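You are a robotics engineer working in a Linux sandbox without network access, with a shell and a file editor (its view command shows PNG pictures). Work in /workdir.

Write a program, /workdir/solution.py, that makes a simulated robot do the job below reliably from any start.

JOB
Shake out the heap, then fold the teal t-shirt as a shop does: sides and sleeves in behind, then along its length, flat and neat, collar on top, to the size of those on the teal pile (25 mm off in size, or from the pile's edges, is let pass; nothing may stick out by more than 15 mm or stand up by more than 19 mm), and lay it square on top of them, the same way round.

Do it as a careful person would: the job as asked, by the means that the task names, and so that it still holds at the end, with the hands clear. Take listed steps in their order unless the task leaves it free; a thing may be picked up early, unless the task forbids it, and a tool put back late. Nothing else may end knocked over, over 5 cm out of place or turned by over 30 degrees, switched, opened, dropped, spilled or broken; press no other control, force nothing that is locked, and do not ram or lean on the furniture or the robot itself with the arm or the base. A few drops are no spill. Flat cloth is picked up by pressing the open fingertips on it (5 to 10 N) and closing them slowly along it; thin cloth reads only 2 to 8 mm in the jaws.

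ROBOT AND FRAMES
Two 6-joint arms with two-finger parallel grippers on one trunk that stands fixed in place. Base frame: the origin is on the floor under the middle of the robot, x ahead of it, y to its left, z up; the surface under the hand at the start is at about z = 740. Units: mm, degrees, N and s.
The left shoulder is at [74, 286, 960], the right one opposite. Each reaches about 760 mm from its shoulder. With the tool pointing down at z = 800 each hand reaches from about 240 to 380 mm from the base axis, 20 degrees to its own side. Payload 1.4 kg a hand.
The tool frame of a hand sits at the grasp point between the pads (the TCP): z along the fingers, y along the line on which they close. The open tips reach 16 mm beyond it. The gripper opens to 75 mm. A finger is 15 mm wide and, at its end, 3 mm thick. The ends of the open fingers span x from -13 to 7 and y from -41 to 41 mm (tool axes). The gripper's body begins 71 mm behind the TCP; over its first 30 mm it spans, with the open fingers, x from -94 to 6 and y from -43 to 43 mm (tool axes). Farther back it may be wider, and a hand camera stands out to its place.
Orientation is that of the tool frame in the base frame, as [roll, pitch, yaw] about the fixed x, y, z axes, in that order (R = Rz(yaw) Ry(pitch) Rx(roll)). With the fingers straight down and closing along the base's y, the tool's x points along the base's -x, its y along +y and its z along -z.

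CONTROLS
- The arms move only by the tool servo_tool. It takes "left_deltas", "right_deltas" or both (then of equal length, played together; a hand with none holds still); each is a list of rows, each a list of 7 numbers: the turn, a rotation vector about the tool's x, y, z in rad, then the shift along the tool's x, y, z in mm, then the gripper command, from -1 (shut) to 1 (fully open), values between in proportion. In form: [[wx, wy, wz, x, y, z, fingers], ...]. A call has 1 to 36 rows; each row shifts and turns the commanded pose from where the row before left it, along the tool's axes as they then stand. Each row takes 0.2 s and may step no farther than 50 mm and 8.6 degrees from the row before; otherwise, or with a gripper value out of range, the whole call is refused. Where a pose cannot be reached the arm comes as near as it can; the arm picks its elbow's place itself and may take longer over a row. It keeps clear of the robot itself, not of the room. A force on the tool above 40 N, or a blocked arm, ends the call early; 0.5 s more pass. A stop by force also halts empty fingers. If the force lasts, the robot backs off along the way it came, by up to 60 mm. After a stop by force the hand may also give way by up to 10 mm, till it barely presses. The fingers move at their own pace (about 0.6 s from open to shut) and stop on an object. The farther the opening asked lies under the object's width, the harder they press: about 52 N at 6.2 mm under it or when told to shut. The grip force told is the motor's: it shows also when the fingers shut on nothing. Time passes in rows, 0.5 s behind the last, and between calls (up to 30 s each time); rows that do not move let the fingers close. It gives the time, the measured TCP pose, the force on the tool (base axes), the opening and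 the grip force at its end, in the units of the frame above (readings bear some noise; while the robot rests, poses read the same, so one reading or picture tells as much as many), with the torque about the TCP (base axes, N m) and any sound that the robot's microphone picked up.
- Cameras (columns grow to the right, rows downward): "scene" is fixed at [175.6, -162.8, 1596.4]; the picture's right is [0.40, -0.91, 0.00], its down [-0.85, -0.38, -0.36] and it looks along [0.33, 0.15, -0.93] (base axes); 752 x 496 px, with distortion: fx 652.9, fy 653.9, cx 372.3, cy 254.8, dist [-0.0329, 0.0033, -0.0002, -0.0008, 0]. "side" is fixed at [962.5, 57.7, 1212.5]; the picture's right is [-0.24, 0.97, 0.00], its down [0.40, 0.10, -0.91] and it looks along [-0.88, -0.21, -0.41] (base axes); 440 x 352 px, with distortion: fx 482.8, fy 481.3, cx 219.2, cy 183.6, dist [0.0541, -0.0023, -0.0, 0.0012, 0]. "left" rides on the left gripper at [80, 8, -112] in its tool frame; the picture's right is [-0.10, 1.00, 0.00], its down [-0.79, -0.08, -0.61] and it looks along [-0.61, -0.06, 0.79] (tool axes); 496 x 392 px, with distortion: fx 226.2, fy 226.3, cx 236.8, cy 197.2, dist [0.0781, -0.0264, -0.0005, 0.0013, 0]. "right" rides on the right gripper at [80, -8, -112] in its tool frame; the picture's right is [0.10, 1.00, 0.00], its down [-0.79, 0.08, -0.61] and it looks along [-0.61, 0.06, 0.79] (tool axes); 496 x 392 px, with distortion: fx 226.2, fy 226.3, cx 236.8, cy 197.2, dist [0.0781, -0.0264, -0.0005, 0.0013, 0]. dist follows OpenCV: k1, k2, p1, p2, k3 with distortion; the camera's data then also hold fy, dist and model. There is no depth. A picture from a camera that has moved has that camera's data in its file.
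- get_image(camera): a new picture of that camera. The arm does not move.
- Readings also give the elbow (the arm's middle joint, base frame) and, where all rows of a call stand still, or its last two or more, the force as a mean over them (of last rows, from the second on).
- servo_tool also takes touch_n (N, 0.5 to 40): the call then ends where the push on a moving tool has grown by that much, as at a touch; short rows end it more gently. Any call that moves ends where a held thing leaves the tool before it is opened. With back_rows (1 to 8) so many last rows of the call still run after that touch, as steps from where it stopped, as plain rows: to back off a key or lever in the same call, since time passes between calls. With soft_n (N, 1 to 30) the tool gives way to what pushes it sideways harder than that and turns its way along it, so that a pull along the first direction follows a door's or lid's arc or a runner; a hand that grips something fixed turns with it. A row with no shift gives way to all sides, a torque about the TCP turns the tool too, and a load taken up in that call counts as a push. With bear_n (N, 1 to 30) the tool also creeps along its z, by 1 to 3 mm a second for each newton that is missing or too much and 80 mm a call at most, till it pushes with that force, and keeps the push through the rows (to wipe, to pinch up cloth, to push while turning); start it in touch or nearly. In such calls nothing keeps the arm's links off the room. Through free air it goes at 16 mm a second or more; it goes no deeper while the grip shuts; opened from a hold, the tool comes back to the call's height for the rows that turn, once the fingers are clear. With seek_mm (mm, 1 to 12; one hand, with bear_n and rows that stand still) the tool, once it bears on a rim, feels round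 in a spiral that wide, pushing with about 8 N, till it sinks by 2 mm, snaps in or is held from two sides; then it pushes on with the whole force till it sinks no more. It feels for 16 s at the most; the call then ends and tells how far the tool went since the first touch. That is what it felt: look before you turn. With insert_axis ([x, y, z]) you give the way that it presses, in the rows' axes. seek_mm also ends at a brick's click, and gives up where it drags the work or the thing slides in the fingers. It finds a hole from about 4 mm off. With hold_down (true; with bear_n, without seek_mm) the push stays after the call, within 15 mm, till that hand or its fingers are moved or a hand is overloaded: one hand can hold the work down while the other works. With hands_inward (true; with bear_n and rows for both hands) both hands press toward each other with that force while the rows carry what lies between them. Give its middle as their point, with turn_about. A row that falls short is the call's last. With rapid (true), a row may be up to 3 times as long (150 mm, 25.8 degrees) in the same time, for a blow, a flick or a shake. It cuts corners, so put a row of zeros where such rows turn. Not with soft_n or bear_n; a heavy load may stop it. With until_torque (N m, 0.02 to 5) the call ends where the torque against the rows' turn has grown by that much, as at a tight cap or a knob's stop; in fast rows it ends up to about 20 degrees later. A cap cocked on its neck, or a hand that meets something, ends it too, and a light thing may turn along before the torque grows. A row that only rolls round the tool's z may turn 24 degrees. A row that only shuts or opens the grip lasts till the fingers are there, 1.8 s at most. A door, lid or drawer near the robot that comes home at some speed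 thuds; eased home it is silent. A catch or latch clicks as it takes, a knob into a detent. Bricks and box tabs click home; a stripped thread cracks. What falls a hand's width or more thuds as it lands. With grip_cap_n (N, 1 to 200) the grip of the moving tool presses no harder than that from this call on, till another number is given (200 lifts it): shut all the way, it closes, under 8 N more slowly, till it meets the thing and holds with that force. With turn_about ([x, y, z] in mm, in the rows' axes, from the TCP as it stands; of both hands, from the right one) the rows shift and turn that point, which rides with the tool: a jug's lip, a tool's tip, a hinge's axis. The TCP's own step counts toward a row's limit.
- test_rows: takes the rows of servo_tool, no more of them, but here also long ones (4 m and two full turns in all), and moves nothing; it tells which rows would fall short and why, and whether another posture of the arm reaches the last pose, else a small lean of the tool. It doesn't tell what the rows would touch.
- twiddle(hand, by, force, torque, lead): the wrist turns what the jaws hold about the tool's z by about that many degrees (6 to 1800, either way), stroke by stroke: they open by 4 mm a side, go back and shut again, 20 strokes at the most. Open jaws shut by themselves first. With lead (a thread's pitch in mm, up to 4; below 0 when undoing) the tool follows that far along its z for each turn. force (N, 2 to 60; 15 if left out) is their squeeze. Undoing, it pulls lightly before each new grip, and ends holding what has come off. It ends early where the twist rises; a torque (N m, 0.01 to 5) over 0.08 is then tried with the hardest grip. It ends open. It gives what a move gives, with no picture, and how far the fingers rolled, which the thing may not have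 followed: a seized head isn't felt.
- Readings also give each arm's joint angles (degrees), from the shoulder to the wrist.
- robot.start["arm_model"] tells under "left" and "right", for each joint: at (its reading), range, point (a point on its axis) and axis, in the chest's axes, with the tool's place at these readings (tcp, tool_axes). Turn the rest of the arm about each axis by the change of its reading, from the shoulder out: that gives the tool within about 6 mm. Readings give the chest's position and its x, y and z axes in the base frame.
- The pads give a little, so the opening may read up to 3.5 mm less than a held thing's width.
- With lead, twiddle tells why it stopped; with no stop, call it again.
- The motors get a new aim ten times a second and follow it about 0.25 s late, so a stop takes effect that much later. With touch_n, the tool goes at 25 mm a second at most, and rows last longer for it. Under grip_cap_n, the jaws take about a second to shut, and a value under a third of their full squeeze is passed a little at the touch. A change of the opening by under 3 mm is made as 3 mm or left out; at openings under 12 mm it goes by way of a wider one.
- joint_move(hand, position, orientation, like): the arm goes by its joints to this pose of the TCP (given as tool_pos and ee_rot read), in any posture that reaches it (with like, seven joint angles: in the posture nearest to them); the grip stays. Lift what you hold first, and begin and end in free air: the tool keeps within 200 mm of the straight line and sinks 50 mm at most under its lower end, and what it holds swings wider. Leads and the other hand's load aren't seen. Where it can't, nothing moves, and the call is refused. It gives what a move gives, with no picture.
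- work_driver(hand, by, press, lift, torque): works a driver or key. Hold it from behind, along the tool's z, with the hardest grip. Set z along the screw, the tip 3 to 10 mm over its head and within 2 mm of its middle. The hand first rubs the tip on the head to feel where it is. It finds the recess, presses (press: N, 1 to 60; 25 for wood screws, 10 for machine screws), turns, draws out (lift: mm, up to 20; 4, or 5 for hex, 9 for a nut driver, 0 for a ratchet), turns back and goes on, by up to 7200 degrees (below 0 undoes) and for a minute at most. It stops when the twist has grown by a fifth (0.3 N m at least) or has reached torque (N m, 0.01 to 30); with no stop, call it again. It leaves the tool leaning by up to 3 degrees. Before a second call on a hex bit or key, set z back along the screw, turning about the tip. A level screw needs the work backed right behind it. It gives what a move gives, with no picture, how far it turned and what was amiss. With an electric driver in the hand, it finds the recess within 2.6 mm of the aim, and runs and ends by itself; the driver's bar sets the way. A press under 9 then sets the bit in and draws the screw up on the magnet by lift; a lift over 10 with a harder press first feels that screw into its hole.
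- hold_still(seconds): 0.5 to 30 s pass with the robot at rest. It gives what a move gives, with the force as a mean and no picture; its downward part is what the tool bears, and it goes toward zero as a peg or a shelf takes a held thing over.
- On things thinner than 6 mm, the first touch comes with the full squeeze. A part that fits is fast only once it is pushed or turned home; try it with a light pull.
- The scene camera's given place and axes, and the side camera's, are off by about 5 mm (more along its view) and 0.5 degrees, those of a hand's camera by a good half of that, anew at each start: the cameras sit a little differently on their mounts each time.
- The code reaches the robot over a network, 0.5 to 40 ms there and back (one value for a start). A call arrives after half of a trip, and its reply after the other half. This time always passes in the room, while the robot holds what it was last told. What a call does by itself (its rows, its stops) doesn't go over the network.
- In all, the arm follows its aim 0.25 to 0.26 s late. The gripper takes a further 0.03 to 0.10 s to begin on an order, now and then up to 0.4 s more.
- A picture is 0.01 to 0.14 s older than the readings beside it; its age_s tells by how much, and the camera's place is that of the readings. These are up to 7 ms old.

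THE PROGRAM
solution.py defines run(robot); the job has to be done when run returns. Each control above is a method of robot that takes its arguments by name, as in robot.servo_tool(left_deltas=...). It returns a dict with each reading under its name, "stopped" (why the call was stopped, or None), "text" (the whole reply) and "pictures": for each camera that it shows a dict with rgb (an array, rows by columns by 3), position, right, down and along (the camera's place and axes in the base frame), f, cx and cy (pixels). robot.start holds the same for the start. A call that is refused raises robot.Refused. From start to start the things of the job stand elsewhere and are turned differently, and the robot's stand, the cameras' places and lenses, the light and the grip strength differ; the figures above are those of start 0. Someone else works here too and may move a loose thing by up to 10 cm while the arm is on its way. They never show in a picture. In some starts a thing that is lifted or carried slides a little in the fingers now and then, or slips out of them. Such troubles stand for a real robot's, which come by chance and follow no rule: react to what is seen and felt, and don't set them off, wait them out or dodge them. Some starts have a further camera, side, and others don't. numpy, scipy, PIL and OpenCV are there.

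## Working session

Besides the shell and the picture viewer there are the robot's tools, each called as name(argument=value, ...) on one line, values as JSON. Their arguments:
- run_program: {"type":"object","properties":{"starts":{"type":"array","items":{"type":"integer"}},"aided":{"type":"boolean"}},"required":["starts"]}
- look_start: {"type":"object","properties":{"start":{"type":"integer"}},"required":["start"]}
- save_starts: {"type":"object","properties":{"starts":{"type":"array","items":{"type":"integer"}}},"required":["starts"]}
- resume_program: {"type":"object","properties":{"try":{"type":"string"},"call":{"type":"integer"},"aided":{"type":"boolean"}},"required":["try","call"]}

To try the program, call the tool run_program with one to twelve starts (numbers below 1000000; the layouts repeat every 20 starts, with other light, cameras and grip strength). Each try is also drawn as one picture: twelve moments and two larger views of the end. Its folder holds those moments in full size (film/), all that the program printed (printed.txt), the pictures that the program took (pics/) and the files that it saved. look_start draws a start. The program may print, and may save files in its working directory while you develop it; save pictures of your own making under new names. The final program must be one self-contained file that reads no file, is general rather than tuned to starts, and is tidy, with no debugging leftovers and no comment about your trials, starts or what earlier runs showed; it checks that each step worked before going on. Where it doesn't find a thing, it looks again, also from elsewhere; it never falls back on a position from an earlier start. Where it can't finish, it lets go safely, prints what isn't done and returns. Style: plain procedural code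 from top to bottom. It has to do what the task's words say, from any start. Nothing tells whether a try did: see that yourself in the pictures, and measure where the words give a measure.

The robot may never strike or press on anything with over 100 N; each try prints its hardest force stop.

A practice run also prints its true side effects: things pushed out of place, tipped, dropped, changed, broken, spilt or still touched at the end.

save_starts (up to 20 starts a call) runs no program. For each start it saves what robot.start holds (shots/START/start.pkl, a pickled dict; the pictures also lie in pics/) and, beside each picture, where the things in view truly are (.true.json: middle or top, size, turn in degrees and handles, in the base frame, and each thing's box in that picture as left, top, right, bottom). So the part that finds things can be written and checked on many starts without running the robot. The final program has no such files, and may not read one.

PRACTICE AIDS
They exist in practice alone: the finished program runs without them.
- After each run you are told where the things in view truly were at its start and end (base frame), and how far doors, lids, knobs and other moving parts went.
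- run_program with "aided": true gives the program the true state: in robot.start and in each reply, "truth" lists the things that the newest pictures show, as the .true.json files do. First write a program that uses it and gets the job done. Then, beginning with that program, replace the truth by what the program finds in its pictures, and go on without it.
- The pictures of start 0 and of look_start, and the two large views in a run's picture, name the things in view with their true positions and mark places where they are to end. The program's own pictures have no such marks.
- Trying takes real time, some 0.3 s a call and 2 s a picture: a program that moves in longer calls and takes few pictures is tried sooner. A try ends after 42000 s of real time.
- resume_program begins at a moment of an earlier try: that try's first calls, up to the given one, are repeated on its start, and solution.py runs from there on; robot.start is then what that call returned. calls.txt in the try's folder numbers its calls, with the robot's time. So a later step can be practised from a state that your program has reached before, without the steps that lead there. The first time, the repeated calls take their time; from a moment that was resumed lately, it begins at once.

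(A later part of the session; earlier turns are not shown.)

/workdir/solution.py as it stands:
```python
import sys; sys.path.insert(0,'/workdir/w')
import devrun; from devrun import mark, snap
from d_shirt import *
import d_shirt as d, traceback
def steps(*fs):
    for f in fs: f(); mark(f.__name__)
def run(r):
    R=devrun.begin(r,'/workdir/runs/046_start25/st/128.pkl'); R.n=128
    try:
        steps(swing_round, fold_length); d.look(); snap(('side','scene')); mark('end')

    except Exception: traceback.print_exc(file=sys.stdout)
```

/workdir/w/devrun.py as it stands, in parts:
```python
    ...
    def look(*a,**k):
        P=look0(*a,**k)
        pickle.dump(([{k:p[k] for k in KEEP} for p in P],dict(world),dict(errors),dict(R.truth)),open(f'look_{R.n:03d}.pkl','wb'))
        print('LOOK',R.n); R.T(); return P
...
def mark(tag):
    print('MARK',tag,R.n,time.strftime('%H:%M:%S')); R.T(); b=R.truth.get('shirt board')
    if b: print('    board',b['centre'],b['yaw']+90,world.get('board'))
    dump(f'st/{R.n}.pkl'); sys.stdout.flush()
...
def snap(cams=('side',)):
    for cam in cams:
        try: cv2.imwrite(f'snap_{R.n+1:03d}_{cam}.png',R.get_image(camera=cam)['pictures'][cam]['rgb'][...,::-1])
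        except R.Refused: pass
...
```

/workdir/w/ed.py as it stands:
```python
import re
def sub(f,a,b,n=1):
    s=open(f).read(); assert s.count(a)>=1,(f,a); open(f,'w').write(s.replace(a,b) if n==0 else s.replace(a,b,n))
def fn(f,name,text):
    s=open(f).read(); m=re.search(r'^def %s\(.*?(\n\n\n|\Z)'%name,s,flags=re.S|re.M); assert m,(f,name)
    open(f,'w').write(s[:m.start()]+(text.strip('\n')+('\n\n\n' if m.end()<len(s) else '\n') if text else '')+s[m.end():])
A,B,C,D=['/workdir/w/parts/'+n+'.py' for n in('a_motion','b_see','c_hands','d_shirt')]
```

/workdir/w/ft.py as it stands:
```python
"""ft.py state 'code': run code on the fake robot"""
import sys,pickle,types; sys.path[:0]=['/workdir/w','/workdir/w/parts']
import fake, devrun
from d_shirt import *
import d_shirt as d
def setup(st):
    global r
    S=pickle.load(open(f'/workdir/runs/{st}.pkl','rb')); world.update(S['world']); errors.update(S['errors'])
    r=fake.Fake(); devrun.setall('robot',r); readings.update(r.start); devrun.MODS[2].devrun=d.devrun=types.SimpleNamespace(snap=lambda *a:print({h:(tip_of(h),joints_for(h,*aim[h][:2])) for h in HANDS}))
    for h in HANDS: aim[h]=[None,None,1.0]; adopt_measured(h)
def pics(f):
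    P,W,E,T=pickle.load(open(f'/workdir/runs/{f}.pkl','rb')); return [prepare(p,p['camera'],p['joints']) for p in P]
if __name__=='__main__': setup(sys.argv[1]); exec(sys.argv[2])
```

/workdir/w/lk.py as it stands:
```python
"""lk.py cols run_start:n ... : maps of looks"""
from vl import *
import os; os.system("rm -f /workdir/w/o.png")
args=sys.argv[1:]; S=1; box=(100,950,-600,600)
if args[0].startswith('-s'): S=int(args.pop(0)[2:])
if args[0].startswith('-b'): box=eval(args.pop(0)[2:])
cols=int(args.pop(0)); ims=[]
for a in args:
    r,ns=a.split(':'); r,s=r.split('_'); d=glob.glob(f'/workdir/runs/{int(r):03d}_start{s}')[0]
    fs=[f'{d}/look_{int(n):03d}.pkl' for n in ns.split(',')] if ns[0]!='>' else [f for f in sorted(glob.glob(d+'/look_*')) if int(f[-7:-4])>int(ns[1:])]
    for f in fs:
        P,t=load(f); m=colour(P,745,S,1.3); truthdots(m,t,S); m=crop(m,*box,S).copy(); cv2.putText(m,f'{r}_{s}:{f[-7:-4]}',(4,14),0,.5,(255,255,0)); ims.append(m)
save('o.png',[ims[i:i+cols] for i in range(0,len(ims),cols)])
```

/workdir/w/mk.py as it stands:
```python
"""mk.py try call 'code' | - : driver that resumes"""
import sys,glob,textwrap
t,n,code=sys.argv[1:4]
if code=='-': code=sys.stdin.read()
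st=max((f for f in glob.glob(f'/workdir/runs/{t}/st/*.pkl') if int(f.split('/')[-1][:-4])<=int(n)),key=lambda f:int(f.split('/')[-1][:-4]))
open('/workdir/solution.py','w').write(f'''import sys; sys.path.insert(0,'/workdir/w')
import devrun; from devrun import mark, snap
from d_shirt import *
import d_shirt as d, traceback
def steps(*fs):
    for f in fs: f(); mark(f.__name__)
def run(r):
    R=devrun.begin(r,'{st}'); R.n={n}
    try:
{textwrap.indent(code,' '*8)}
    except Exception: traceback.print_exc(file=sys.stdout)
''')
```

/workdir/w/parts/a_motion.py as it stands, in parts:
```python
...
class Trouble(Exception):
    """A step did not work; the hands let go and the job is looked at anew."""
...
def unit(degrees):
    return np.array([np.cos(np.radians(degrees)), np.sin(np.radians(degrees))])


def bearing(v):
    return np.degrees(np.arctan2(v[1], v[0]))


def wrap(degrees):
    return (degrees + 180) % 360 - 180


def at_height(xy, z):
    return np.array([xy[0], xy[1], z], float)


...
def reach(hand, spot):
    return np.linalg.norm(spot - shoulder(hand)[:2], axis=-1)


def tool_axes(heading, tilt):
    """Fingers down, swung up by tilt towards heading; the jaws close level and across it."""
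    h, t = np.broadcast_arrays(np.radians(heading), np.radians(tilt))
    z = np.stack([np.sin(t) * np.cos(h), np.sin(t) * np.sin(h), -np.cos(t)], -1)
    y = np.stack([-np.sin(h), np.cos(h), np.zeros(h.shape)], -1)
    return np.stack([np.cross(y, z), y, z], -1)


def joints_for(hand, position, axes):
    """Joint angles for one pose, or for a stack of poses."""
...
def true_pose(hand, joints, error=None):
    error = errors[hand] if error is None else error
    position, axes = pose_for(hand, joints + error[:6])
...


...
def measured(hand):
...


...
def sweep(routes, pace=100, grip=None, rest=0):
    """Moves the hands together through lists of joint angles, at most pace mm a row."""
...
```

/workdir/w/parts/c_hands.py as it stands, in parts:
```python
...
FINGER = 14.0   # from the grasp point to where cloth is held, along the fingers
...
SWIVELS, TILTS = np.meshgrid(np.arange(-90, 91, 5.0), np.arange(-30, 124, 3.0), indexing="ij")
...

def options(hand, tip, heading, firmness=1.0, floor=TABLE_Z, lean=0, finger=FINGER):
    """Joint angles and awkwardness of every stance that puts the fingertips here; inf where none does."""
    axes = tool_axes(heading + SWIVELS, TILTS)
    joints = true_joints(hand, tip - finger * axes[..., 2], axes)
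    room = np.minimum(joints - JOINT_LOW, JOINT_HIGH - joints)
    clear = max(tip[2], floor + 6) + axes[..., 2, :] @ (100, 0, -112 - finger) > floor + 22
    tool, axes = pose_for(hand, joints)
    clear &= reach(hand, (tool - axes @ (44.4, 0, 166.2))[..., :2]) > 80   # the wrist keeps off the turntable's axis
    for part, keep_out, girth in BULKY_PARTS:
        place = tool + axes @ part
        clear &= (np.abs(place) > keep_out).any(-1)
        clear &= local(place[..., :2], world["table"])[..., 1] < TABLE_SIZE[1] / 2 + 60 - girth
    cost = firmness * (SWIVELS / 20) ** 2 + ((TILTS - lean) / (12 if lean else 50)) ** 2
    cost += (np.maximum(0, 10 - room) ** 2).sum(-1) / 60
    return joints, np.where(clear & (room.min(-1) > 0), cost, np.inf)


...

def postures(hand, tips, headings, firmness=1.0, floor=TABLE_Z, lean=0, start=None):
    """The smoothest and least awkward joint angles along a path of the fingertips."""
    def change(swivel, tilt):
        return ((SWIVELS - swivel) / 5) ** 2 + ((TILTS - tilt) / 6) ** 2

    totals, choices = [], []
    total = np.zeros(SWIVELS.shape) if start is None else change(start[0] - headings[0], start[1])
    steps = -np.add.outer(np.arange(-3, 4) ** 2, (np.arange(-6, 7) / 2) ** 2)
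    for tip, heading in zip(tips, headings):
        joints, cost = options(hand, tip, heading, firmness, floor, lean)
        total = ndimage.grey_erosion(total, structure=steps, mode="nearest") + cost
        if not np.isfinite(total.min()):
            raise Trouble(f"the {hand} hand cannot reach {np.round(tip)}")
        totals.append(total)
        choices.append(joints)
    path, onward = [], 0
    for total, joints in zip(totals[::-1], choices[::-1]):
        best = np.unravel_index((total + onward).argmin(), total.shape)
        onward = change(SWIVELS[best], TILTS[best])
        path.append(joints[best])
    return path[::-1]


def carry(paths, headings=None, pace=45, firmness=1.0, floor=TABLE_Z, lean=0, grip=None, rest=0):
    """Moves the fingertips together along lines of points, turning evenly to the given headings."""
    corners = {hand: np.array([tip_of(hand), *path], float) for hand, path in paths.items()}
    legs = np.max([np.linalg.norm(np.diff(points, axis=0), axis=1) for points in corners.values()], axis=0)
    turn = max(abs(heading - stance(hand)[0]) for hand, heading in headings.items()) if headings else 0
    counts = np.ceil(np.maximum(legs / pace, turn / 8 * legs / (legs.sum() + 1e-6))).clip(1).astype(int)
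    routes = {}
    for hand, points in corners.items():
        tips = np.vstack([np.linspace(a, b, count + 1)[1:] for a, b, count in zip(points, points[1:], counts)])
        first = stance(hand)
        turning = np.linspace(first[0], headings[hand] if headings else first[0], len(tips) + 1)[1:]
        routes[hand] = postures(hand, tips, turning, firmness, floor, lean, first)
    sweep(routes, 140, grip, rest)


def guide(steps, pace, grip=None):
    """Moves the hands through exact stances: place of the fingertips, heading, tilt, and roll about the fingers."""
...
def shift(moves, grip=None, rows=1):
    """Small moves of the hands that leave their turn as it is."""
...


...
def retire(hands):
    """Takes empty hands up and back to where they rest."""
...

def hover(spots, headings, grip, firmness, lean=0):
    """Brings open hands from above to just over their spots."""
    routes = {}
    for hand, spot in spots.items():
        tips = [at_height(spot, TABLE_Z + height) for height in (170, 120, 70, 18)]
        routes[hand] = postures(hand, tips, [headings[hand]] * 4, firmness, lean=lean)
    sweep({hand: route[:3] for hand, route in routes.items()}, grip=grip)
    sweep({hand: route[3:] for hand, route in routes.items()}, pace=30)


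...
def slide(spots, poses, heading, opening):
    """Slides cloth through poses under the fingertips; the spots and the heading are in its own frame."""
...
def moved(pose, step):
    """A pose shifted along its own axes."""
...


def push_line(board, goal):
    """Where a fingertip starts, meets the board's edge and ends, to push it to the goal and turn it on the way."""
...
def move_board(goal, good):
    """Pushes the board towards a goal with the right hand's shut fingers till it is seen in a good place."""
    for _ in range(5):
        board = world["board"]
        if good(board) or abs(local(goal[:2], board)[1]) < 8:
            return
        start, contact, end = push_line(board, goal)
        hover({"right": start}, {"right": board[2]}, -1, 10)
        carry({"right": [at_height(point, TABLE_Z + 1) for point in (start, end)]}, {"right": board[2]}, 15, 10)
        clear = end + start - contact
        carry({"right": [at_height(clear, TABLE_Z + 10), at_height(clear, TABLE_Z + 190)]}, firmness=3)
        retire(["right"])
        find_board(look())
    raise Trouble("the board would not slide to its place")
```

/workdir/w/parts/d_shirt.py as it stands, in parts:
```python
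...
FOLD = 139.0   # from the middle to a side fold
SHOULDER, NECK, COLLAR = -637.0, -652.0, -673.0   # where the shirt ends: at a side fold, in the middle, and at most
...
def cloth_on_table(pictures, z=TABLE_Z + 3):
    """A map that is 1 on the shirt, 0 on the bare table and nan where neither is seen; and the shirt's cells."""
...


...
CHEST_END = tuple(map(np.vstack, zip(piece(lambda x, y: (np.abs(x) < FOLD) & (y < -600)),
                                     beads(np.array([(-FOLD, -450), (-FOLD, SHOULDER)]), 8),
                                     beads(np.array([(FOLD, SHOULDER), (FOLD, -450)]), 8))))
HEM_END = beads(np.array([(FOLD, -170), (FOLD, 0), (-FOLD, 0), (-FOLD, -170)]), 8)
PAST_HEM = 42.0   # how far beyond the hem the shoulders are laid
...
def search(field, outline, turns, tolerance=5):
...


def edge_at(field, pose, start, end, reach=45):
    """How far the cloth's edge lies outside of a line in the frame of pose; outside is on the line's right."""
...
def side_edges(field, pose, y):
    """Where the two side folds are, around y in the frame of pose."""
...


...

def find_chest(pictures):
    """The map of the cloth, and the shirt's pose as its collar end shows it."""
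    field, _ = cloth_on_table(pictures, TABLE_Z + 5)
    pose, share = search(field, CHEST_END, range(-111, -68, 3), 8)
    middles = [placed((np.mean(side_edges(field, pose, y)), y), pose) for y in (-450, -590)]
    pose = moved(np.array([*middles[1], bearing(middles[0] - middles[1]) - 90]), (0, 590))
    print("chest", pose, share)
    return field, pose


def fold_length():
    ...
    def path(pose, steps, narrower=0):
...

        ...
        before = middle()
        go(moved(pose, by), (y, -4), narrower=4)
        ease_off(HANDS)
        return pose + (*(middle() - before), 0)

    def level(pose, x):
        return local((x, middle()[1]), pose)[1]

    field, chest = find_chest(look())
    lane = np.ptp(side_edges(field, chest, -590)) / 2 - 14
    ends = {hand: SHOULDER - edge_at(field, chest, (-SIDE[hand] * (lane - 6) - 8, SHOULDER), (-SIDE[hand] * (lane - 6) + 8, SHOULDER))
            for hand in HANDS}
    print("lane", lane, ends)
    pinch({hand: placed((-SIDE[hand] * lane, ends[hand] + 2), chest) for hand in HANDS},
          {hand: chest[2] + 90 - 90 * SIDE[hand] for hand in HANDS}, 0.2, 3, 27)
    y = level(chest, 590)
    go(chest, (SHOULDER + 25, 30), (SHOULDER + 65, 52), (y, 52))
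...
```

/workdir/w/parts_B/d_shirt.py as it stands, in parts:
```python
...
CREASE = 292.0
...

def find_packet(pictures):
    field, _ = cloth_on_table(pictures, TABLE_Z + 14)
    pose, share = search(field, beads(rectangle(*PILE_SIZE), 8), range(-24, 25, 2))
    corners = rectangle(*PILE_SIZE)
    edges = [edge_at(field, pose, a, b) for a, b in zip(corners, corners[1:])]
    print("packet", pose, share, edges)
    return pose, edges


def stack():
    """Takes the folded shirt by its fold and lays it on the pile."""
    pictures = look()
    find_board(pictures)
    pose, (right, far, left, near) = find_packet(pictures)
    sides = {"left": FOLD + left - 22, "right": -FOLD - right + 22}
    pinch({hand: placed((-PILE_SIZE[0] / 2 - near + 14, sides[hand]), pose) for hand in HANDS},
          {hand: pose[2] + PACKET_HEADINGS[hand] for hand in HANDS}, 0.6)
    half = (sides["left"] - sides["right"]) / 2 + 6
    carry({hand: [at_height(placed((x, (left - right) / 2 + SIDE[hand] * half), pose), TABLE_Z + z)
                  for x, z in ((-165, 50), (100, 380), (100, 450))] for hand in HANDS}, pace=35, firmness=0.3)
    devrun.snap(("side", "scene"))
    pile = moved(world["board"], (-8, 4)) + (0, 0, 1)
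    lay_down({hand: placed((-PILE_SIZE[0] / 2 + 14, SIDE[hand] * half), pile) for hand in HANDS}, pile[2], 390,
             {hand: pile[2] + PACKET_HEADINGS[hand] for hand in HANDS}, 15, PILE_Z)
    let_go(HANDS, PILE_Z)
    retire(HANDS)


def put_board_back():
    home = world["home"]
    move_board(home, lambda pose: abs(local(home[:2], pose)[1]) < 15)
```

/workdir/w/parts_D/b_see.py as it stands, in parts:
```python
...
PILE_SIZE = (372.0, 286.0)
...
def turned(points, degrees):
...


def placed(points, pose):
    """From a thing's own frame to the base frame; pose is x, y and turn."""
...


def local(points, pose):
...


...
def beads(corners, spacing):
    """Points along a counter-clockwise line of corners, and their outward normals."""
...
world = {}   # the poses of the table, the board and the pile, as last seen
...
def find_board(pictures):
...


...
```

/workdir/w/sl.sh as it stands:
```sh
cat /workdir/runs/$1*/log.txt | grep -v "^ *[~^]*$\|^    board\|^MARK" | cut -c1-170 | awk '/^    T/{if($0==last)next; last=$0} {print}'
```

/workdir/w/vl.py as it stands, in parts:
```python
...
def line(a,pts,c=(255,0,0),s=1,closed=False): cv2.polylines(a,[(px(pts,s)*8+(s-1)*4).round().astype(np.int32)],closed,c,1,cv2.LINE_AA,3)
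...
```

```bash
cd /workdir && cp -r w/parts w/parts_E && cat > w/e1.py <<'E'
from ed import *
sub(D,'''HEM_END = beads(''','''CREASE = -300.0
PACKET = tuple(map(np.vstack, zip(CHEST_END, beads(np.array([(FOLD, -450), (FOLD, CREASE), (-FOLD, CREASE), (-FOLD, -450)]), 8))))
HEM_END = beads(''')
fn(D,'find_chest','''
def find_folded(pictures, outline, turn, lowest):
    """The map of the cloth, and the pose of the shirt's chest, midway between its side folds."""
    field, _ = cloth_on_table(pictures, TABLE_Z + (12 if outline is PACKET else 5))
    pose, share = search(field, outline, range(turn - 21, turn + 22, 3), 10)
    middles = [placed((np.mean(side_edges(field, pose, y)), y), pose) for y in (lowest, -590)]
    pose = moved(np.array([*middles[1], bearing(middles[0] - middles[1]) - 90]), (0, 590))
    pose[2] = wrap(pose[2])
    print("folded", pose, share)
    return field, pose
''')
sub(D,'find_chest(look())','find_folded(look(), CHEST_END, -90, -450)')
open(D,'a').write('''

def find_packet(pictures):
    """The folded shirt's width and its pose, which is in the middle of the crease, with x towards the collar."""
    field, chest = find_folded(pictures, PACKET, 90, -350)
    crease = CREASE + edge_at(field, chest, (110, CREASE), (-110, CREASE))
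    collar = NECK - edge_at(field, chest, (-40, NECK), (40, NECK))
    width = np.ptp(side_edges(field, chest, crease - 40))
    print("packet", moved(chest, (0, crease)) - (0, 0, 90), "width", width, np.ptp(side_edges(field, chest, -590)), "length", crease - collar + NECK - COLLAR)
    return moved(chest, (0, crease)) - (0, 0, 90), width


def push_away():
    """Slides the folded shirt to the back of the table, so that the board fits in before it."""
    goal = np.array([620.0, 0, 0])
    for _ in range(3):
        packet, _ = find_packet(look())
        if (np.abs(packet - goal) < (10, 20, 4)).all():
            world["packet"] = packet
            return
        slide({hand: (70, 90 * SIDE[hand]) for hand in HANDS}, np.linspace(packet, goal, 4), 0, 0.6)
    raise Trouble("the folded shirt would not slide")


def bring_board():
    goal = moved(world["packet"], (-BOARD_SIZE[0] / 2 - 20, -4))
    move_board(goal, lambda pose: abs(local(goal[:2], pose)[1]) < 15)


def stack():
    """Takes the folded shirt by the corners of its crease, from the sides, and draws it up onto the pile."""
    def corners(pose, inward, z, opening=0, tilt=55):
        step = {}
        for hand in HANDS:
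            heading = pose[2] - 60 * SIDE[hand]
            lower_tip = at_height(placed((28, SIDE[hand] * (width / 2 - inward)), pose), table[hand] + z)
            step[hand] = (lower_tip - (opening / 2 + 3) * tool_axes(heading, tilt)[:, 0], heading, tilt, -90 * SIDE[hand])
        return step

    pictures = look()
    find_board(pictures)
    packet, width = find_packet(pictures)
    end = moved(world["board"], (-PILE_SIZE[0] / 2 - 6, 4)) + (0, 0, 1)
    table = dict.fromkeys(HANDS, TABLE_Z)
    guide([corners(moved(packet, (-80, 0)), -25, 170, 45), corners(packet, -22, 60, 45)], 100, 0.2)
    guide([corners(packet, -22, -16, 45)], 20)
    table = {hand: TABLE_Z - 16 + (measured(hand) - aim[hand][0])[2] for hand in HANDS}
    print("table", table, "end", end)
    guide([corners(packet, inward, -4, 45) for inward in (-22, 34)], 10)
    devrun.snap(("side", "scene"))
    shift(dict.fromkeys(HANDS, (0, 0, 0)), grip=-1)
    holding.update(HANDS)
    guide([corners(packet, 28, 40), corners(moved(packet, (-10, 0)), 24, 85)], 20)
    devrun.snap(("side", "scene"))
    guide([corners(moved(end, (x, 0)), 24, z, 0, tilt) for x, z, tilt in ((330, 85, 55), (250, 80, 55), (170, 75, 55))], 25)
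    devrun.snap(("side", "scene"))
    guide([corners(moved(end, (x, 0)), 24, z, 0, tilt) for x, z, tilt in ((110, 75, 45), (60, 75, 32), (0, 75, 30), (0, 62, 30))], 25)
    devrun.snap(("side", "scene"))
    holding.clear()
    shift(dict.fromkeys(HANDS, (0, 0, 0)), grip=0.1)
    devrun.snap(("side", "scene"))
    guide([corners(end, -45, 53, 42, 30), corners(moved(end, (30, 0)), -55, 100, 42, 30)], 20)
    guide([corners(moved(end, (90, 0)), -70, 250, 42, 20)], 60)
    retire(HANDS)


def put_board_back():
    home = world["home"]
    move_board(home, lambda pose: abs(local(home[:2], pose)[1]) < 15)
''')
E
cd w && python3 e1.py && cd .. && cat > w/t1.py <<'E'
P=pics("057_start25/look_185")
print(find_packet(P))
slide({hand: (70, 90 * SIDE[hand]) for hand in HANDS}, np.linspace(find_packet(P)[0], (620,0,0), 4), 0, 0.6)
d.look=lambda:0; d.find_board=lambda P:0
for pk in ((620,0,0),(630,20,4),(630,-20,4),(610,20,-4)):
    pk=np.array(pk,float)
    d.find_packet=lambda P:(pk,275); world['board']=moved(pk,(-216,0))
    try: stack()
    except Trouble as e: print(e)
E
python3 w/ft.py 046_start25/st/128 "$(cat w/t1.py)"
```

```text
Traceback (most recent call last):
  File "/workdir/w/ft.py", line 13, in <module>
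    if __name__=='__main__': setup(sys.argv[1]); exec(sys.argv[2])
                                                 ~~~~^^^^^^^^^^^^^
  File "<string>", line 2, in <module>
  File "/workdir/w/parts/d_shirt.py", line 373, in find_packet
    field, chest = find_folded(pictures, PACKET, 90, -350)
                   ~~~~~~~~~~~^^^^^^^^^^^^^^^^^^^^^^^^^^^^
  File "/workdir/w/parts/d_shirt.py", line 312, in find_folded
    middles = [placed((np.mean(side_edges(field, pose, y)), y), pose) for y in (lowest, -590)]
                               ~~~~~~~~~~^^^^^^^^^^^^^^^^
  File "/workdir/w/parts/d_shirt.py", line 291, in side_edges
    return (-FOLD - edge_at(field, pose, (-FOLD, y + 30), (-FOLD, y - 30)),
                    ~~~~~~~^^^^^^^^^^^^^^^^^^^^^^^^^^^^^^^^^^^^^^^^^^^^^^^
  File "/workdir/w/parts/d_shirt.py", line 83, in edge_at
    raise Trouble("an edge of the shirt is not where it should be")
a_motion.Trouble: an edge of the shirt is not where it should be
```

```bash
cd /workdir && cat > w/t3.py <<'E'
P=pics("057_start25/look_185")
field,_=cloth_on_table(P,752)
pose,share=search(field,PACKET,range(69,112,3),10); print(pose,share,world)
im=cv2.cvtColor((np.nan_to_num(field,nan=.5)*255).astype(np.uint8),cv2.COLOR_GRAY2BGR); im=cv2.resize(im,None,fx=2,fy=2)
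for p,n in zip(placed(PACKET[0],pose),turned(PACKET[1],pose[2])):
    a=((p-MAP_ORIGIN)/CELL*2)[::-1]; cv2.line(im,a.astype(int),(a+8*n[::-1]).astype(int),(0,0,255))
cv2.imwrite('w/o.png',im[::-1,::-1][200:,:800])
E
python3 w/ft.py 046_start25/st/128 "$(cat w/t3.py)"
```

```text
[44.2 25.1 98.5] 0.4240506329113924 {'table': array([ 521.6, -398.5,   -8.9]), 'board': array([ 369.4, -599.4,   -0.8]), 'home': array([ 342.4, -550.3,  -11.7]), 'bed': array([445., 265.,   0.]), 'strip': array([670.1, 232.8,  -1. ])}
```

View /workdir/w/o.png

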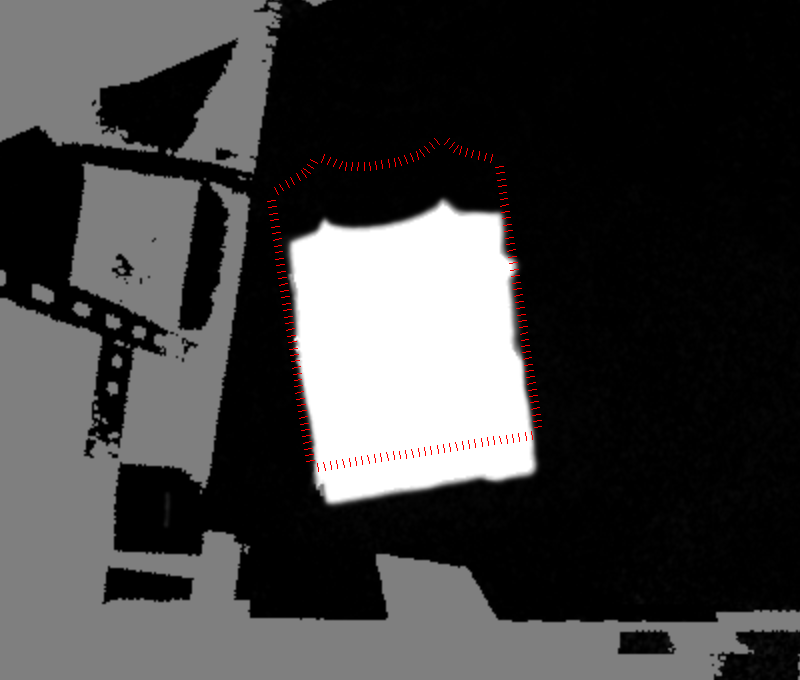

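```bash
cd /workdir && cat > w/e1.py <<'E'
from ed import *
sub(D,'''CREASE = -300.0
PACKET = tuple(map(np.vstack, zip(CHEST_END, beads(np.array([(FOLD, -450), (FOLD, CREASE), (-FOLD, CREASE), (-FOLD, -450)]), 8))))
''','')
fn(D,'find_folded','''
def centred(field, pose, stations):
    """A pose set midway between the side folds, as they lie at two places along the shirt."""
    low, high = (placed((np.mean(side_edges(field, pose, y)), y), pose) for y in stations)
    return moved(np.array([*high, wrap(bearing(low - high) - 90)]), (0, -stations[1]))


def find_chest(pictures):
    """The map of the cloth, and the shirt's pose as its collar end shows it."""
    field, _ = cloth_on_table(pictures, TABLE_Z + 5)
    pose, share = search(field, CHEST_END, range(-111, -68, 3), 8)
    print("chest", pose, share)
    return field, centred(field, pose, (-450, -590))
''')
sub(D,'find_folded(look(), CHEST_END, -90, -450)','find_chest(look())')
fn(D,'find_packet','''
def find_packet(pictures):
    """The folded shirt's pose, in the middle of its crease and with x towards the collar, and its size."""
    field, shirt = cloth_on_table(pictures, TABLE_Z + 10)
    points = MAP_XY[shirt]
    turn = min(range(60, 121), key=lambda turn: np.ptp(turned(points, -turn), axis=0).prod())
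    pose = centred(field, np.array([*points.mean(0), turn]), (110, -110))
    crease = 170 + edge_at(field, pose, (110, 170), (-110, 170))
    size = crease - local(points, pose)[:, 1].min(), np.ptp(side_edges(field, pose, crease - 40))
    print("packet", moved(pose, (0, crease)) - (0, 0, 90), size, np.ptp(local(points, pose), axis=0))
    return moved(pose, (0, crease)) - (0, 0, 90), size
''')
sub(D,"packet, width = find_packet","packet, (_, width) = find_packet")
E
cd w && python3 e1.py && cd .. && sed -i 's/(pk,275)/(pk,(360,275))/' w/t1.py && python3 w/ft.py 046_start25/st/128 "$(cat w/t1.py)"
```

```text
packet [287.7  61.8   7.9] (354.4391421020724, 277.0) [287.5 357.2]
(array([287.7,  61.8,   7.9]), (354.4391421020724, 277.0))
packet [287.7  61.8   7.9] (354.4391421020724, 277.0) [287.5 357.2]
table {'left': 724.0, 'right': 724.0000000000002} end [212.   4.   1.]
{'left': (array([655.3,  90.8, 740.9]), array([ -6.7,  73.7,  61.1,  -1.4, -39.9, -51.2])), 'right': (array([655.3, -90.8, 740.9]), array([ 5.9, 85.6, 37.3, 18.5, 42.1, 48.6]))}
{'left': (array([638.9, 112. , 811.5]), array([ -4.6,  60.1,  71.1,   3.7, -41.2, -49. ])), 'right': (array([ 638.9, -112. ,  811.5]), array([ 3.9, 69.4, 53.9, 19.6, 43.3, 46.5]))}
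{'left': (array([408.9, 119.5, 801.5]), array([ -6.9,  26.4, 143.8, -37.6, -39. , -52.4])), 'right': (array([ 412.8, -104.5,  801.5]), array([  7.8,  32.8, 133.2, -25.2,  41.4,  49.6]))}
the left hand cannot reach [239. 116. 800.]
the right hand cannot reach [ 675. -124.  821.]
the right hand cannot reach [ 675. -164.  821.]
table {'left': 724.0, 'right': 724.0000000000002} end [203.3  52.5  -3. ]
{'left': (array([651.6, 108.1, 740.9]), array([ -4.6,  75.8,  55.9,   6.3, -43.6, -44.6])), 'right': (array([638.9, -73.1, 740.9]), array([ 8.3, 76.3, 58.1,  3.1, 37.7, 54.8]))}
{'left': (array([636.6, 130.4, 811.5]), array([ -2.3,  62.6,  65. ,  12.2, -45. , -41.9])), 'right': (array([621. , -93.1, 811.5]), array([ 6.5, 61.7, 70.4,  6.5, 39. , 53.1]))}
{'left': (array([407.7, 153.9, 801.5]), array([  0.4,  26.7, 139.8, -25.1, -45.9, -39.9])), 'right': (array([396. , -69.8, 801.5]), array([ 15.4,  31.3, 139.5, -36.2,  33.4,  60. ]))}
the left hand cannot reach [238. 162. 800.]
```

```bash
cd /workdir && cat > w/e1.py <<'E'
from ed import *
fn(A,'tool_axes','''
def tool_axes(heading, tilt, roll=0):
    """Fingers down, swung up by tilt towards heading; but for a roll, the jaws close level and across it."""
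    h, t = np.broadcast_arrays(np.radians(heading), np.radians(tilt))
    z = np.stack([np.sin(t) * np.cos(h), np.sin(t) * np.sin(h), -np.cos(t)], -1)
    y = np.stack([-np.sin(h), np.cos(h), np.zeros(h.shape)], -1)
    return np.stack([np.cross(y, z), y, z], -1) @ Rotation.from_euler("z", roll, degrees=True).as_matrix()
''')
fn(C,'guide','')
fn(C,'stance','''
def stance(hand, roll=0):
    """Heading and tilt of the tool, as it is told to be."""
    axes = true_pose(hand, joints_for(hand, *aim[hand][:2]))[1]
    heading = wrap(bearing(axes[:, :2] @ unit(90 + roll * SIDE[hand])) - 90)
    return heading, np.degrees(np.arctan2(axes[:2, 2] @ unit(heading), -axes[2, 2]))
''')
sub(C,'lean=0, finger=FINGER):','lean=0, roll=0, finger=FINGER):')
sub(C,'tool_axes(heading + SWIVELS, TILTS)','tool_axes(heading + SWIVELS, TILTS, -roll * SIDE[hand])')
sub(C,'lean=0, start=None):','lean=0, roll=0, start=None):')
sub(C,'options(hand, tip, heading, firmness, floor, lean)','options(hand, tip, heading, firmness, floor, lean, roll)')
sub(C,'floor=TABLE_Z, lean=0, grip=None, rest=0):','floor=TABLE_Z, lean=0, roll=0):')
sub(C,'stance(hand)[0]) for','stance(hand, roll)[0]) for')
sub(C,'first = stance(hand)','first = stance(hand, roll)')
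sub(C,'floor, lean, first)','floor, lean, roll, first)')
sub(C,'sweep(routes, 140, grip, rest)','sweep(routes, 140)')
sub(C,'def hover(spots, headings, grip, firmness, lean=0):','def hover(spots, headings, grip, firmness, lean=0, roll=0, height=18):')
sub(C,'TABLE_Z + height) for height in (170, 120, 70, 18)]','TABLE_Z + height + above) for above in (152, 102, 52, 0)]')
sub(C,'firmness, lean=lean)\n    sweep','firmness, lean=lean, roll=roll)\n    sweep')
fn(D,'stack','''
def stack():
    """Takes the folded shirt by the corners of its crease, from the sides, and draws it up onto the pile."""
    def corner(hand, pose, inward, ahead=0):
        return placed((30 + ahead, SIDE[hand] * (width / 2 - inward)), pose)

    def go(pose, *steps, pace=25, heading=60, lean=55):
        carry({hand: [at_height(corner(hand, pose, inward, ahead), table[hand] + z) for inward, ahead, z in steps] for hand in HANDS},
              {hand: pose[2] - heading * SIDE[hand] for hand in HANDS}, pace, 0.5, lean=lean, roll=90)
        print([stance(hand, 90) for hand in HANDS])
        devrun.snap(("side", "scene"))

    pictures = look()
    find_board(pictures)
    packet, (_, width) = find_packet(pictures)
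    end = moved(world["board"], (-PILE_SIZE[0] / 2 - 6, 4)) + (0, 0, 1)
    hover({hand: corner(hand, packet, -12) for hand in HANDS}, {hand: packet[2] - 60 * SIDE[hand] for hand in HANDS}, 0.2, 0.5, 55, 90, 40)
    shift(dict.fromkeys(HANDS, (0, 0, -37)), rows=3)
    table = {hand: TABLE_Z - 16 + (measured(hand) - aim[hand][0])[2] for hand in HANDS}
    print("table", table, "end", end)
    go(packet, (-12, 0, 15), (44, 5, 15), pace=10)
    shift(dict.fromkeys(HANDS, (0, 0, 0)), grip=-1)
    holding.update(HANDS)
    go(packet, (28, 0, 40), (24, -10, 85), pace=20)
    go(end, (24, 330, 85), (24, 170, 75))
    go(end, (24, 0, 75), (24, 0, 62), heading=70, lean=30)
    holding.clear()
    shift(dict.fromkeys(HANDS, (0, 0, 0)), grip=0.1)
    devrun.snap(("side", "scene"))
    go(end, (-45, 0, 64), (-55, 40, 110), (-70, 90, 250), heading=70, lean=30)
    retire(HANDS)
''')
E
cd w && python3 e1.py && cd .. && grep -n "grip=\|rest=" w/parts/d_shirt.py w/parts/c_hands.py | grep carry; python3 w/ft.py 046_start25/st/128 "$(cat w/t1.py)"
```

```text
packet [287.7  61.8   7.9] (354.4391421020724, 277.0) [287.5 357.2]
(array([287.7,  61.8,   7.9]), (354.4391421020724, 277.0))
packet [287.7  61.8   7.9] (354.4391421020724, 277.0) [287.5 357.2]
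table {'left': 724.0, 'right': 724.0000000000002} end [212.   4.   1.]
[(-60.0, 54.00000000000002), (59.99999999999997, 54.00000000000003)]
{'left': (array([655. ,  93.5, 739. ]), array([ -6.6,  73.9,  60.3,   0.3, -39.3, -50.4])), 'right': (array([655. , -93.5, 739. ]), array([ 5.8, 86.2, 35.7, 20.7, 41.5, 47.8]))}
[(-60.0, 53.999999999999986), (60.0, 54.00000000000002)]
{'left': (array([640. , 113.5, 809. ]), array([ -4.6,  60.7,  69.6,   5.6, -40.6, -48.3])), 'right': (array([ 640. , -113.5,  809. ]), array([ 3.9, 70.3, 51.8, 21.8, 42.7, 45.8]))}
[(-59.0, 54.000000000000014), (61.00000000000003, 54.00000000000003)]
{'left': (array([410., 121., 799.]), array([ -6.9,  26.5, 143.1, -35.8, -38.5, -51.7])), 'right': (array([ 414., -106.,  799.]), array([  7.8,  32.9, 132.4, -23.5,  40.9,  48.9]))}
[(-69.0, 21.000000000000007), (70.99999999999997, 30.000000000000018)]
{'left': (array([240., 118., 786.]), array([-32.3,   0.3, 153.7,   2.8, -11.2, -54. ])), 'right': (array([ 244., -109.,  786.]), array([ 24.3,   8.4, 152.6,  -1.2,  21.9,  44.4]))}
{'left': (array([240., 118., 786.]), array([-32.3,   0.3, 153.7,   2.8, -11.2, -54. ])), 'right': (array([ 244., -109.,  786.]), array([ 24.3,   8.4, 152.6,  -1.2,  21.9,  44.4]))}
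[(-74.00000000000001, 30.000000000000004), (71.0, 29.99999999999998)]
{'left': (array([328.4, 213.6, 974. ]), array([  1.9,  -4.3, 111.6,  58.6, -27.8, -14.9])), 'right': (array([ 335.6, -201.4,  974. ]), array([ -0.1,   2.3, 106.9,  61.6,  28.8,  18.6]))}
table {'left': 724.0, 'right': 724.0000000000002} end [222.7  -4.5   5. ]
[(-56.0, 54.00000000000001), (54.00000000000003, 57.000000000000036)]
{'left': (array([658.4, 115.7, 739. ]), array([ -4.6,  71.6,  65.6,  -3.9, -38. , -52.4])), 'right': (array([671.4, -70.8, 739. ]), array([ 8.1, 85.5, 40.8,  8.1, 37.5, 57.6]))}
[(-56.0, 54.0), (59.00000000000003, 57.00000000000001)]
{'left': (array([642. , 134.6, 809. ]), array([ -2.6,  58.4,  74.5,   1.6, -39.3, -50.4])), 'right': (array([657.9, -91.8, 809. ]), array([ 5.6, 74.9, 45.1, 18.8, 42.8, 50.7]))}
[(-55.00000000000003, 53.999999999999986), (65.00000000000003, 56.999999999999964)]
{'left': (array([412.1, 126. , 799. ]), array([ -6.7,  25.8, 145.6, -40. , -36. , -55.3])), 'right': (array([ 431.8, -100.1,  799. ]), array([  7.1,  37.6, 125.6, -21.1,  45.8,  46.1]))}
[(-69.99999999999999, 23.999999999999982), (75.00000000000003, 29.999999999999964)]
{'left': (array([242.7, 111.2, 786. ]), array([-31.9,   1. , 154.6,  -1. , -13.3, -53.2])), 'right': (array([ 262.5, -114.9,  786. ]), array([ 20.8,  12.5, 146.7,   3.6,  24.5,  36.8]))}
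{'left': (array([242.7, 111.2, 786. ]), array([-31.9,   1. , 154.6,  -1. , -13.3, -53.2])), 'right': (array([ 262.5, -114.9,  786. ]), array([ 20.8,  12.5, 146.7,   3.6,  24.5,  36.8]))}
[(-70.0, 29.999999999999964), (75.00000000000003, 30.00000000000001)]
{'left': (array([324.2, 212.7, 974. ]), array([  2. ,  -7.3, 114.4,  56.8, -27.2, -19.3])), 'right': (array([ 360.3, -200.7,  974. ]), array([ 0.2,  9.7, 98.6, 64.5, 29.4, 14.4]))}
table {'left': 724.0, 'right': 724.0000000000002} end [222.7 -44.5   5. ]
[(-56.0, 54.000000000000014), (59.00000000000003, 63.0)]
{'left': (array([658.4,  75.7, 739. ]), array([ -8.8,  72.5,  64.3,  -5.9, -35.2, -56.4])), 'right': (array([ 671.4, -110.8,  739. ]), array([ 2.8, 90.1, 35.1,  8.6, 48.2, 52.9]))}
[(-56.00000000000003, 54.00000000000001), (59.0, 57.00000000000002)]
{'left': (array([642. ,  94.6, 809. ]), array([ -7. ,  58.9,  74.2,  -1.3, -36.4, -54.7])), 'right': (array([ 657.9, -131.8,  809. ]), array([ 1.5, 74.7, 44.9, 22.1, 45.5, 46.5]))}
[(-55.0, 54.00000000000003), (65.0, 56.99999999999998)]
{'left': (array([412.1,  86. , 799. ]), array([-14.6,  27.1, 144.7, -44.3, -30.4, -62.2])), 'right': (array([ 431.8, -140.1,  799. ]), array([  0.7,  37.1, 124.8, -14.3,  49.6,  38.5]))}
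[(-70.0, 24.000000000000043), (75.0, 29.999999999999993)]
{'left': (array([242.7,  71.2, 786. ]), array([-40.5,   5.6, 150. ,  -2.8, -10.4, -61.4])), 'right': (array([ 262.5, -154.9,  786. ]), array([ 11.6,  11. , 148.1,   7.8,  27.1,  27.1]))}
{'left': (array([242.7,  71.2, 786. ]), array([-40.5,   5.6, 150. ,  -2.8, -10.4, -61.4])), 'right': (array([ 262.5, -154.9,  786. ]), array([ 11.6,  11. , 148.1,   7.8,  27.1,  27.1]))}
[(-70.0, 29.999999999999996), (75.00000000000003, 30.00000000000001)]
{'left': (array([324.2, 172.7, 974. ]), array([ -7.1,  -8.2, 115.4,  52. , -25.2, -29.4])), 'right': (array([ 360.3, -240.7,  974. ]), array([-6.8, 11.3, 96.6, 68.8, 30.3,  6.5]))}
table {'left': 723.9999999999999, 'right': 724.0000000000002} end [203.3  52.5  -3. ]
[(-64.0, 54.00000000000003), (56.00000000000003, 54.00000000000002)]
{'left': (array([651.4, 110.8, 739. ]), array([ -4.4,  76. ,  54.9,   8.1, -43. , -43.8])), 'right': (array([638.4, -75.7, 739. ]), array([ 8.2, 76.4, 57.4,  4.8, 37.3, 54.1]))}
[(-64.0, 54.00000000000001), (56.00000000000003, 54.000000000000014)]
{'left': (array([637.9, 131.8, 809. ]), array([ -2.3,  63.4,  63.4,  14.1, -44.2, -41.3])), 'right': (array([622. , -94.6, 809. ]), array([ 6.4, 62.2, 69. ,  8.4, 38.5, 52.4]))}
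[(-63.000000000000014, 54.00000000000001), (57.00000000000003, 53.999999999999986)]
{'left': (array([408.9, 155.3, 799. ]), array([  0.3,  26.9, 139. , -23.6, -45.1, -39.3])), 'right': (array([397.1, -71.4, 799. ]), array([ 15.3,  31.3, 138.8, -34.4,  33.1,  59.3]))}
[(-78.0, 26.999999999999996), (72.00000000000003, 26.999999999999982)]
{'left': (array([239.2, 164.2, 786. ]), array([-15.6,  -0.8, 157.1,   4.3, -22.5, -29.1])), 'right': (array([227.3, -62.5, 786. ]), array([ 37.4,  10.3, 148.6,  -0.2,  15.5,  55.5]))}
{'left': (array([239.2, 164.2, 786. ]), array([-15.6,  -0.8, 157.1,   4.3, -22.5, -29.1])), 'right': (array([227.3, -62.5, 786. ]), array([ 37.4,  10.3, 148.6,  -0.2,  15.5,  55.5]))}
[(-73.0, 29.999999999999993), (67.0, 29.99999999999997)]
{'left': (array([334. , 253.4, 974. ]), array([ 10.5,  -1.3, 108.7,  62.8, -28.6,  -6.3])), 'right': (array([ 312.2, -161. ,  974. ]), array([  8.4,  -5.3, 114.7,  55.3,  25.8,  32.2]))}
```

```bash
cd /workdir && sed -i 's/    for _ in range(5):\n        board/X/' w/parts/c_hands.py && python3 - <<'E'
import sys; sys.path.insert(0,'w')
from ed import *
sub(C,'for _ in range(5):\n        board','for _ in range(9):\n        board')
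E
python3 w/mk.py 057_start25 178 - <<E
steps(push_away, bring_board, stack); d.look(); snap(('side','scene')); mark('end')
E
```

```text
(no output)
```

resume_program(try="057_start25", call=178, aided=true)

```text
start 25: the program ran to its end; ended at 271 s after 24 calls; force stops 0; side effects: shirt board was pushed out of place; shop shirt is still touched; picture: runs/058_start25/film.png
truly, at the start (base frame, mm): teal t-shirt middle [487.0, -131.0, 784.0], its own corners (two of the hem, then the upper outer ends) [[493.0, -37.0, 744.0], [504.0, -144.0, 742.0], [375.0, -33.0, 752.0], [557.0, -72.0, 741.0]], the middle of its top edge [440.0, -235.0, 745.0], 12% lying open
truly, at the end (base frame, mm): teal t-shirt middle [760.0, 21.0, 755.0], its own corners (two of the hem, then the upper outer ends) [[862.0, 118.0, 749.0], [908.0, -2.0, 743.0], [806.0, 103.0, 768.0], [753.0, 6.0, 749.0]], the middle of its top edge [925.0, 79.0, 742.0], 26% lying open
truly, parts that move: smoked cupboard door turns from 0 (shut) to 110 (open) degrees: 0 at the start, 0 to 0 on the way, 0 at the end
```

```bash
cd /workdir && sh w/sl.sh 058; python3 w/lk.py -s2 -b150,1050,-250,400 2 '58_25:>130'
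```

```text
#179 2r 239.1s 9R  |l 470,166,1038 e-1,-3,5 F-3,-0,-1 w0.0 |r 352,-115,1102 e1,0,2 F-0,-2,-1 w0.0
#182 3r 242.8s 15R  |l 369,90,1207 e-1,0,2 F1,-1,1 w0.0 |r 444,-519,1092 e0,1,4 F-5,1,-3 w0.0
#185 2r 245.1s 8R  |l 337,260,1113 e3,-2,2 F3,-1,2 w0.0 |r 337,-303,1116 e0,-3,4 F1,-0,1 w0.0
LOOK 185
    T [[567, 165, 749], [593, 40, 743], [508, 162, 767], [439, 73, 748]] neck [623, 117, 742] open 0.27 top 779.0
packet [288.3  61.8   7.9] (353.80107747706444, 277.0) [288.6 356.6]
#186 2r 247.2s 6R  |l 352,149,835 e8,-2,10 F0,1,1 w59.9 |r 369,-22,827 e-2,1,6 F1,-0,2 w60.2
#187 4r 248.1s 2  |l 350,147,782 e6,-3,10 F0,1,0 w59.9 |r 370,-21,777 e0,2,7 F-0,-0,1 w60.2
#188 12r 249.1s 2  |l 351,147,765 e7,-3,17 F-0,1,8 w59.9 |r 372,-20,764 e2,3,20 F-2,-1,7 w60.2
#189 53r 252.8s 15  |l 698,80,789 e14,2,30 F1,0,2 w59.9 |r 699,-85,761 e15,7,26 F3,1,2 w60.2
#190 16r 254.1s 2  |l 688,74,788 e20,-2,29 F1,1,4 w59.9 |r 688,-92,758 e19,6,23 F3,1,2 w60.2
#191 11r 255.0s 2  |l 689,73,796 e1,-1,8 F-2,1,1 w59.9 |r 690,-89,766 e2,3,8 F-6,-2,2 w60.2
#192 13r 256.7s 5  |l 684,77,961 e1,2,-10 F-2,0,-1 w59.9 |r 690,-93,933 e2,-1,-2 F-0,-0,-0 w60.2
#193 2r 258.8s 8R  |l 339,262,1119 e5,1,8 F0,-1,1 w59.9 |r 341,-301,1118 e4,-1,7 F0,1,0 w60.2
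#194 2r 261.2s 9R  |l 471,167,1039 e-0,-2,6 F-2,-1,-1 w0.0 |r 353,-114,1105 e2,1,6 F-0,-1,-0 w0.0
#197 3r 264.8s 15R  |l 370,89,1205 e-0,-1,-0 F0,1,-0 w0.0 |r 446,-520,1092 e1,0,4 F-3,1,-3 w0.0
#200 2r 267.2s 8R  |l 335,258,1113 e1,-4,2 F1,0,2 w0.0 |r 338,-299,1114 e1,1,3 F-1,-1,-1 w0.0
LOOK 200
    T [[862, 118, 749], [908, -2, 743], [806, 103, 768], [753, 6, 749]] neck [925, 79, 742] open 0.26 top 790.0
packet [616.6 -25.9  16.9] (331.90714043003175, 259.0) [282. 336.]
#201 2r 269.7s 7R  |l 648,61,843 e4,-8,8 F1,0,-0 w60.2 |r 705,-97,819 e3,1,8 F-7,-2,1 w59.7
#202 5r 270.6s 2  |l 649,62,798 e6,-7,14 F2,-2,1 w60.2 |r 704,-96,768 e2,2,8 F3,1,-0 w59.7
Traceback (most recent call last):
  File "solution.py", line 10, in run
    steps(push_away, bring_board, stack); d.look(); snap(('side','scene')); mark('end')
  File "solution.py", line 6, in steps
    for f in fs: f(); mark(f.__name__)
  File "/workdir/w/parts/d_shirt.py", line 392, in push_away
    slide({hand: (70, 90 * SIDE[hand]) for hand in HANDS}, np.linspace(packet, goal, 4), 0, 0.6)
  File "/workdir/w/parts/c_hands.py", line 179, in slide
    carry(pressed(poses[:1]), pace=15, firmness=3)
  File "/workdir/w/parts/c_hands.py", line 80, in carry
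    routes[hand] = postures(hand, tips, turning, firmness, floor, lean, roll, first)
  File "/workdir/w/parts/c_hands.py", line 58, in postures
    raise Trouble(f"the {hand} hand cannot reach {np.round(tip)}")
a_motion.Trouble: the right hand cannot reach [710. -92. 746.]
```

View /workdir/w/o.png

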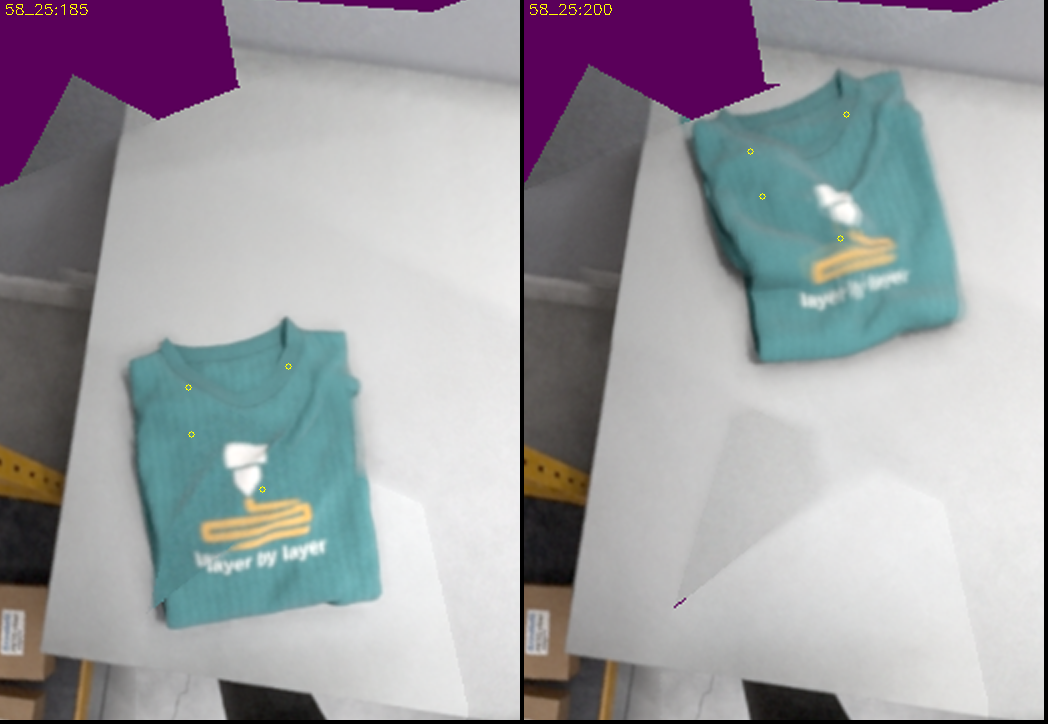

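```bash
cd /workdir && python3 - <<'E'
import sys; sys.path.insert(0,'w')
from ed import *
fn(D,'push_away','''
def push_away():
    """Slides the folded shirt to the back of the table, so that the board fits in before it.

    Cloth buckles when it is steered from behind, so the hands press as far ahead as they can reach."""
    for crease in (450, 625):
        packet, _ = find_packet(look())
        goal = (crease, 0, 0) if crease < 500 else moved(packet, (crease - packet[0], 0))
        slide({hand: (688 - crease, 90 * SIDE[hand]) for hand in HANDS}, np.linspace(packet, goal, 4), 0, 0.6)
''')
fn(D,'bring_board','''
def bring_board():
    pictures = look()
    find_board(pictures)
    goal = moved(find_packet(pictures)[0], (-BOARD_SIZE[0] / 2 - 20, -4))
    move_board(goal, lambda pose: abs(local(goal[:2], pose)[1]) < 15)
''')
sub(C,"        start, contact, end = push_line(board, goal)\n","        print('board', board, 'goal', goal)\n        start, contact, end = push_line(board, goal)\n")
E
python3 w/mk.py 057_start25 178 - <<E
steps(push_away, bring_board, stack); d.look(); snap(('side','scene')); mark('end')
E
```

```text
(no output)
```

resume_program(try="057_start25", call=178, aided=true)

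```text
start 25: the program ran to its end; ended at 379 s after 112 calls; force stops 0; side effects: shirt board was pushed out of place; picture: runs/059_start25/film.png
truly, at the start (base frame, mm): teal t-shirt middle [487.0, -131.0, 784.0], its own corners (two of the hem, then the upper outer ends) [[493.0, -37.0, 744.0], [504.0, -144.0, 742.0], [375.0, -33.0, 752.0], [557.0, -72.0, 741.0]], the middle of its top edge [440.0, -235.0, 745.0], 12% lying open
truly, at the end (base frame, mm): teal t-shirt middle [366.0, -114.0, 799.0], its own corners (two of the hem, then the upper outer ends) [[490.0, -22.0, 796.0], [523.0, -146.0, 794.0], [422.0, -39.0, 803.0], [368.0, -132.0, 797.0]], the middle of its top edge [540.0, -75.0, 789.0], 27% lying open; folded teal t-shirt middle [408.0, -116.0, 777.0], turned -78.0 degrees; folded teal t-shirt middle [415.0, -120.0, 758.0], turned -81.0 degrees; shirt board middle [417.0, -118.0, 744.0], turned -79.0 degrees; smoked cupboard door middle [-28.0, 478.0, 1228.0], turned to 0.0 degrees (shut 0.0, open 110.0)
truly, parts that move: smoked cupboard door turns from 0 (shut) to 110 (open) degrees: 0 at the start, 0 to 0 on the way, 0 at the end
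```

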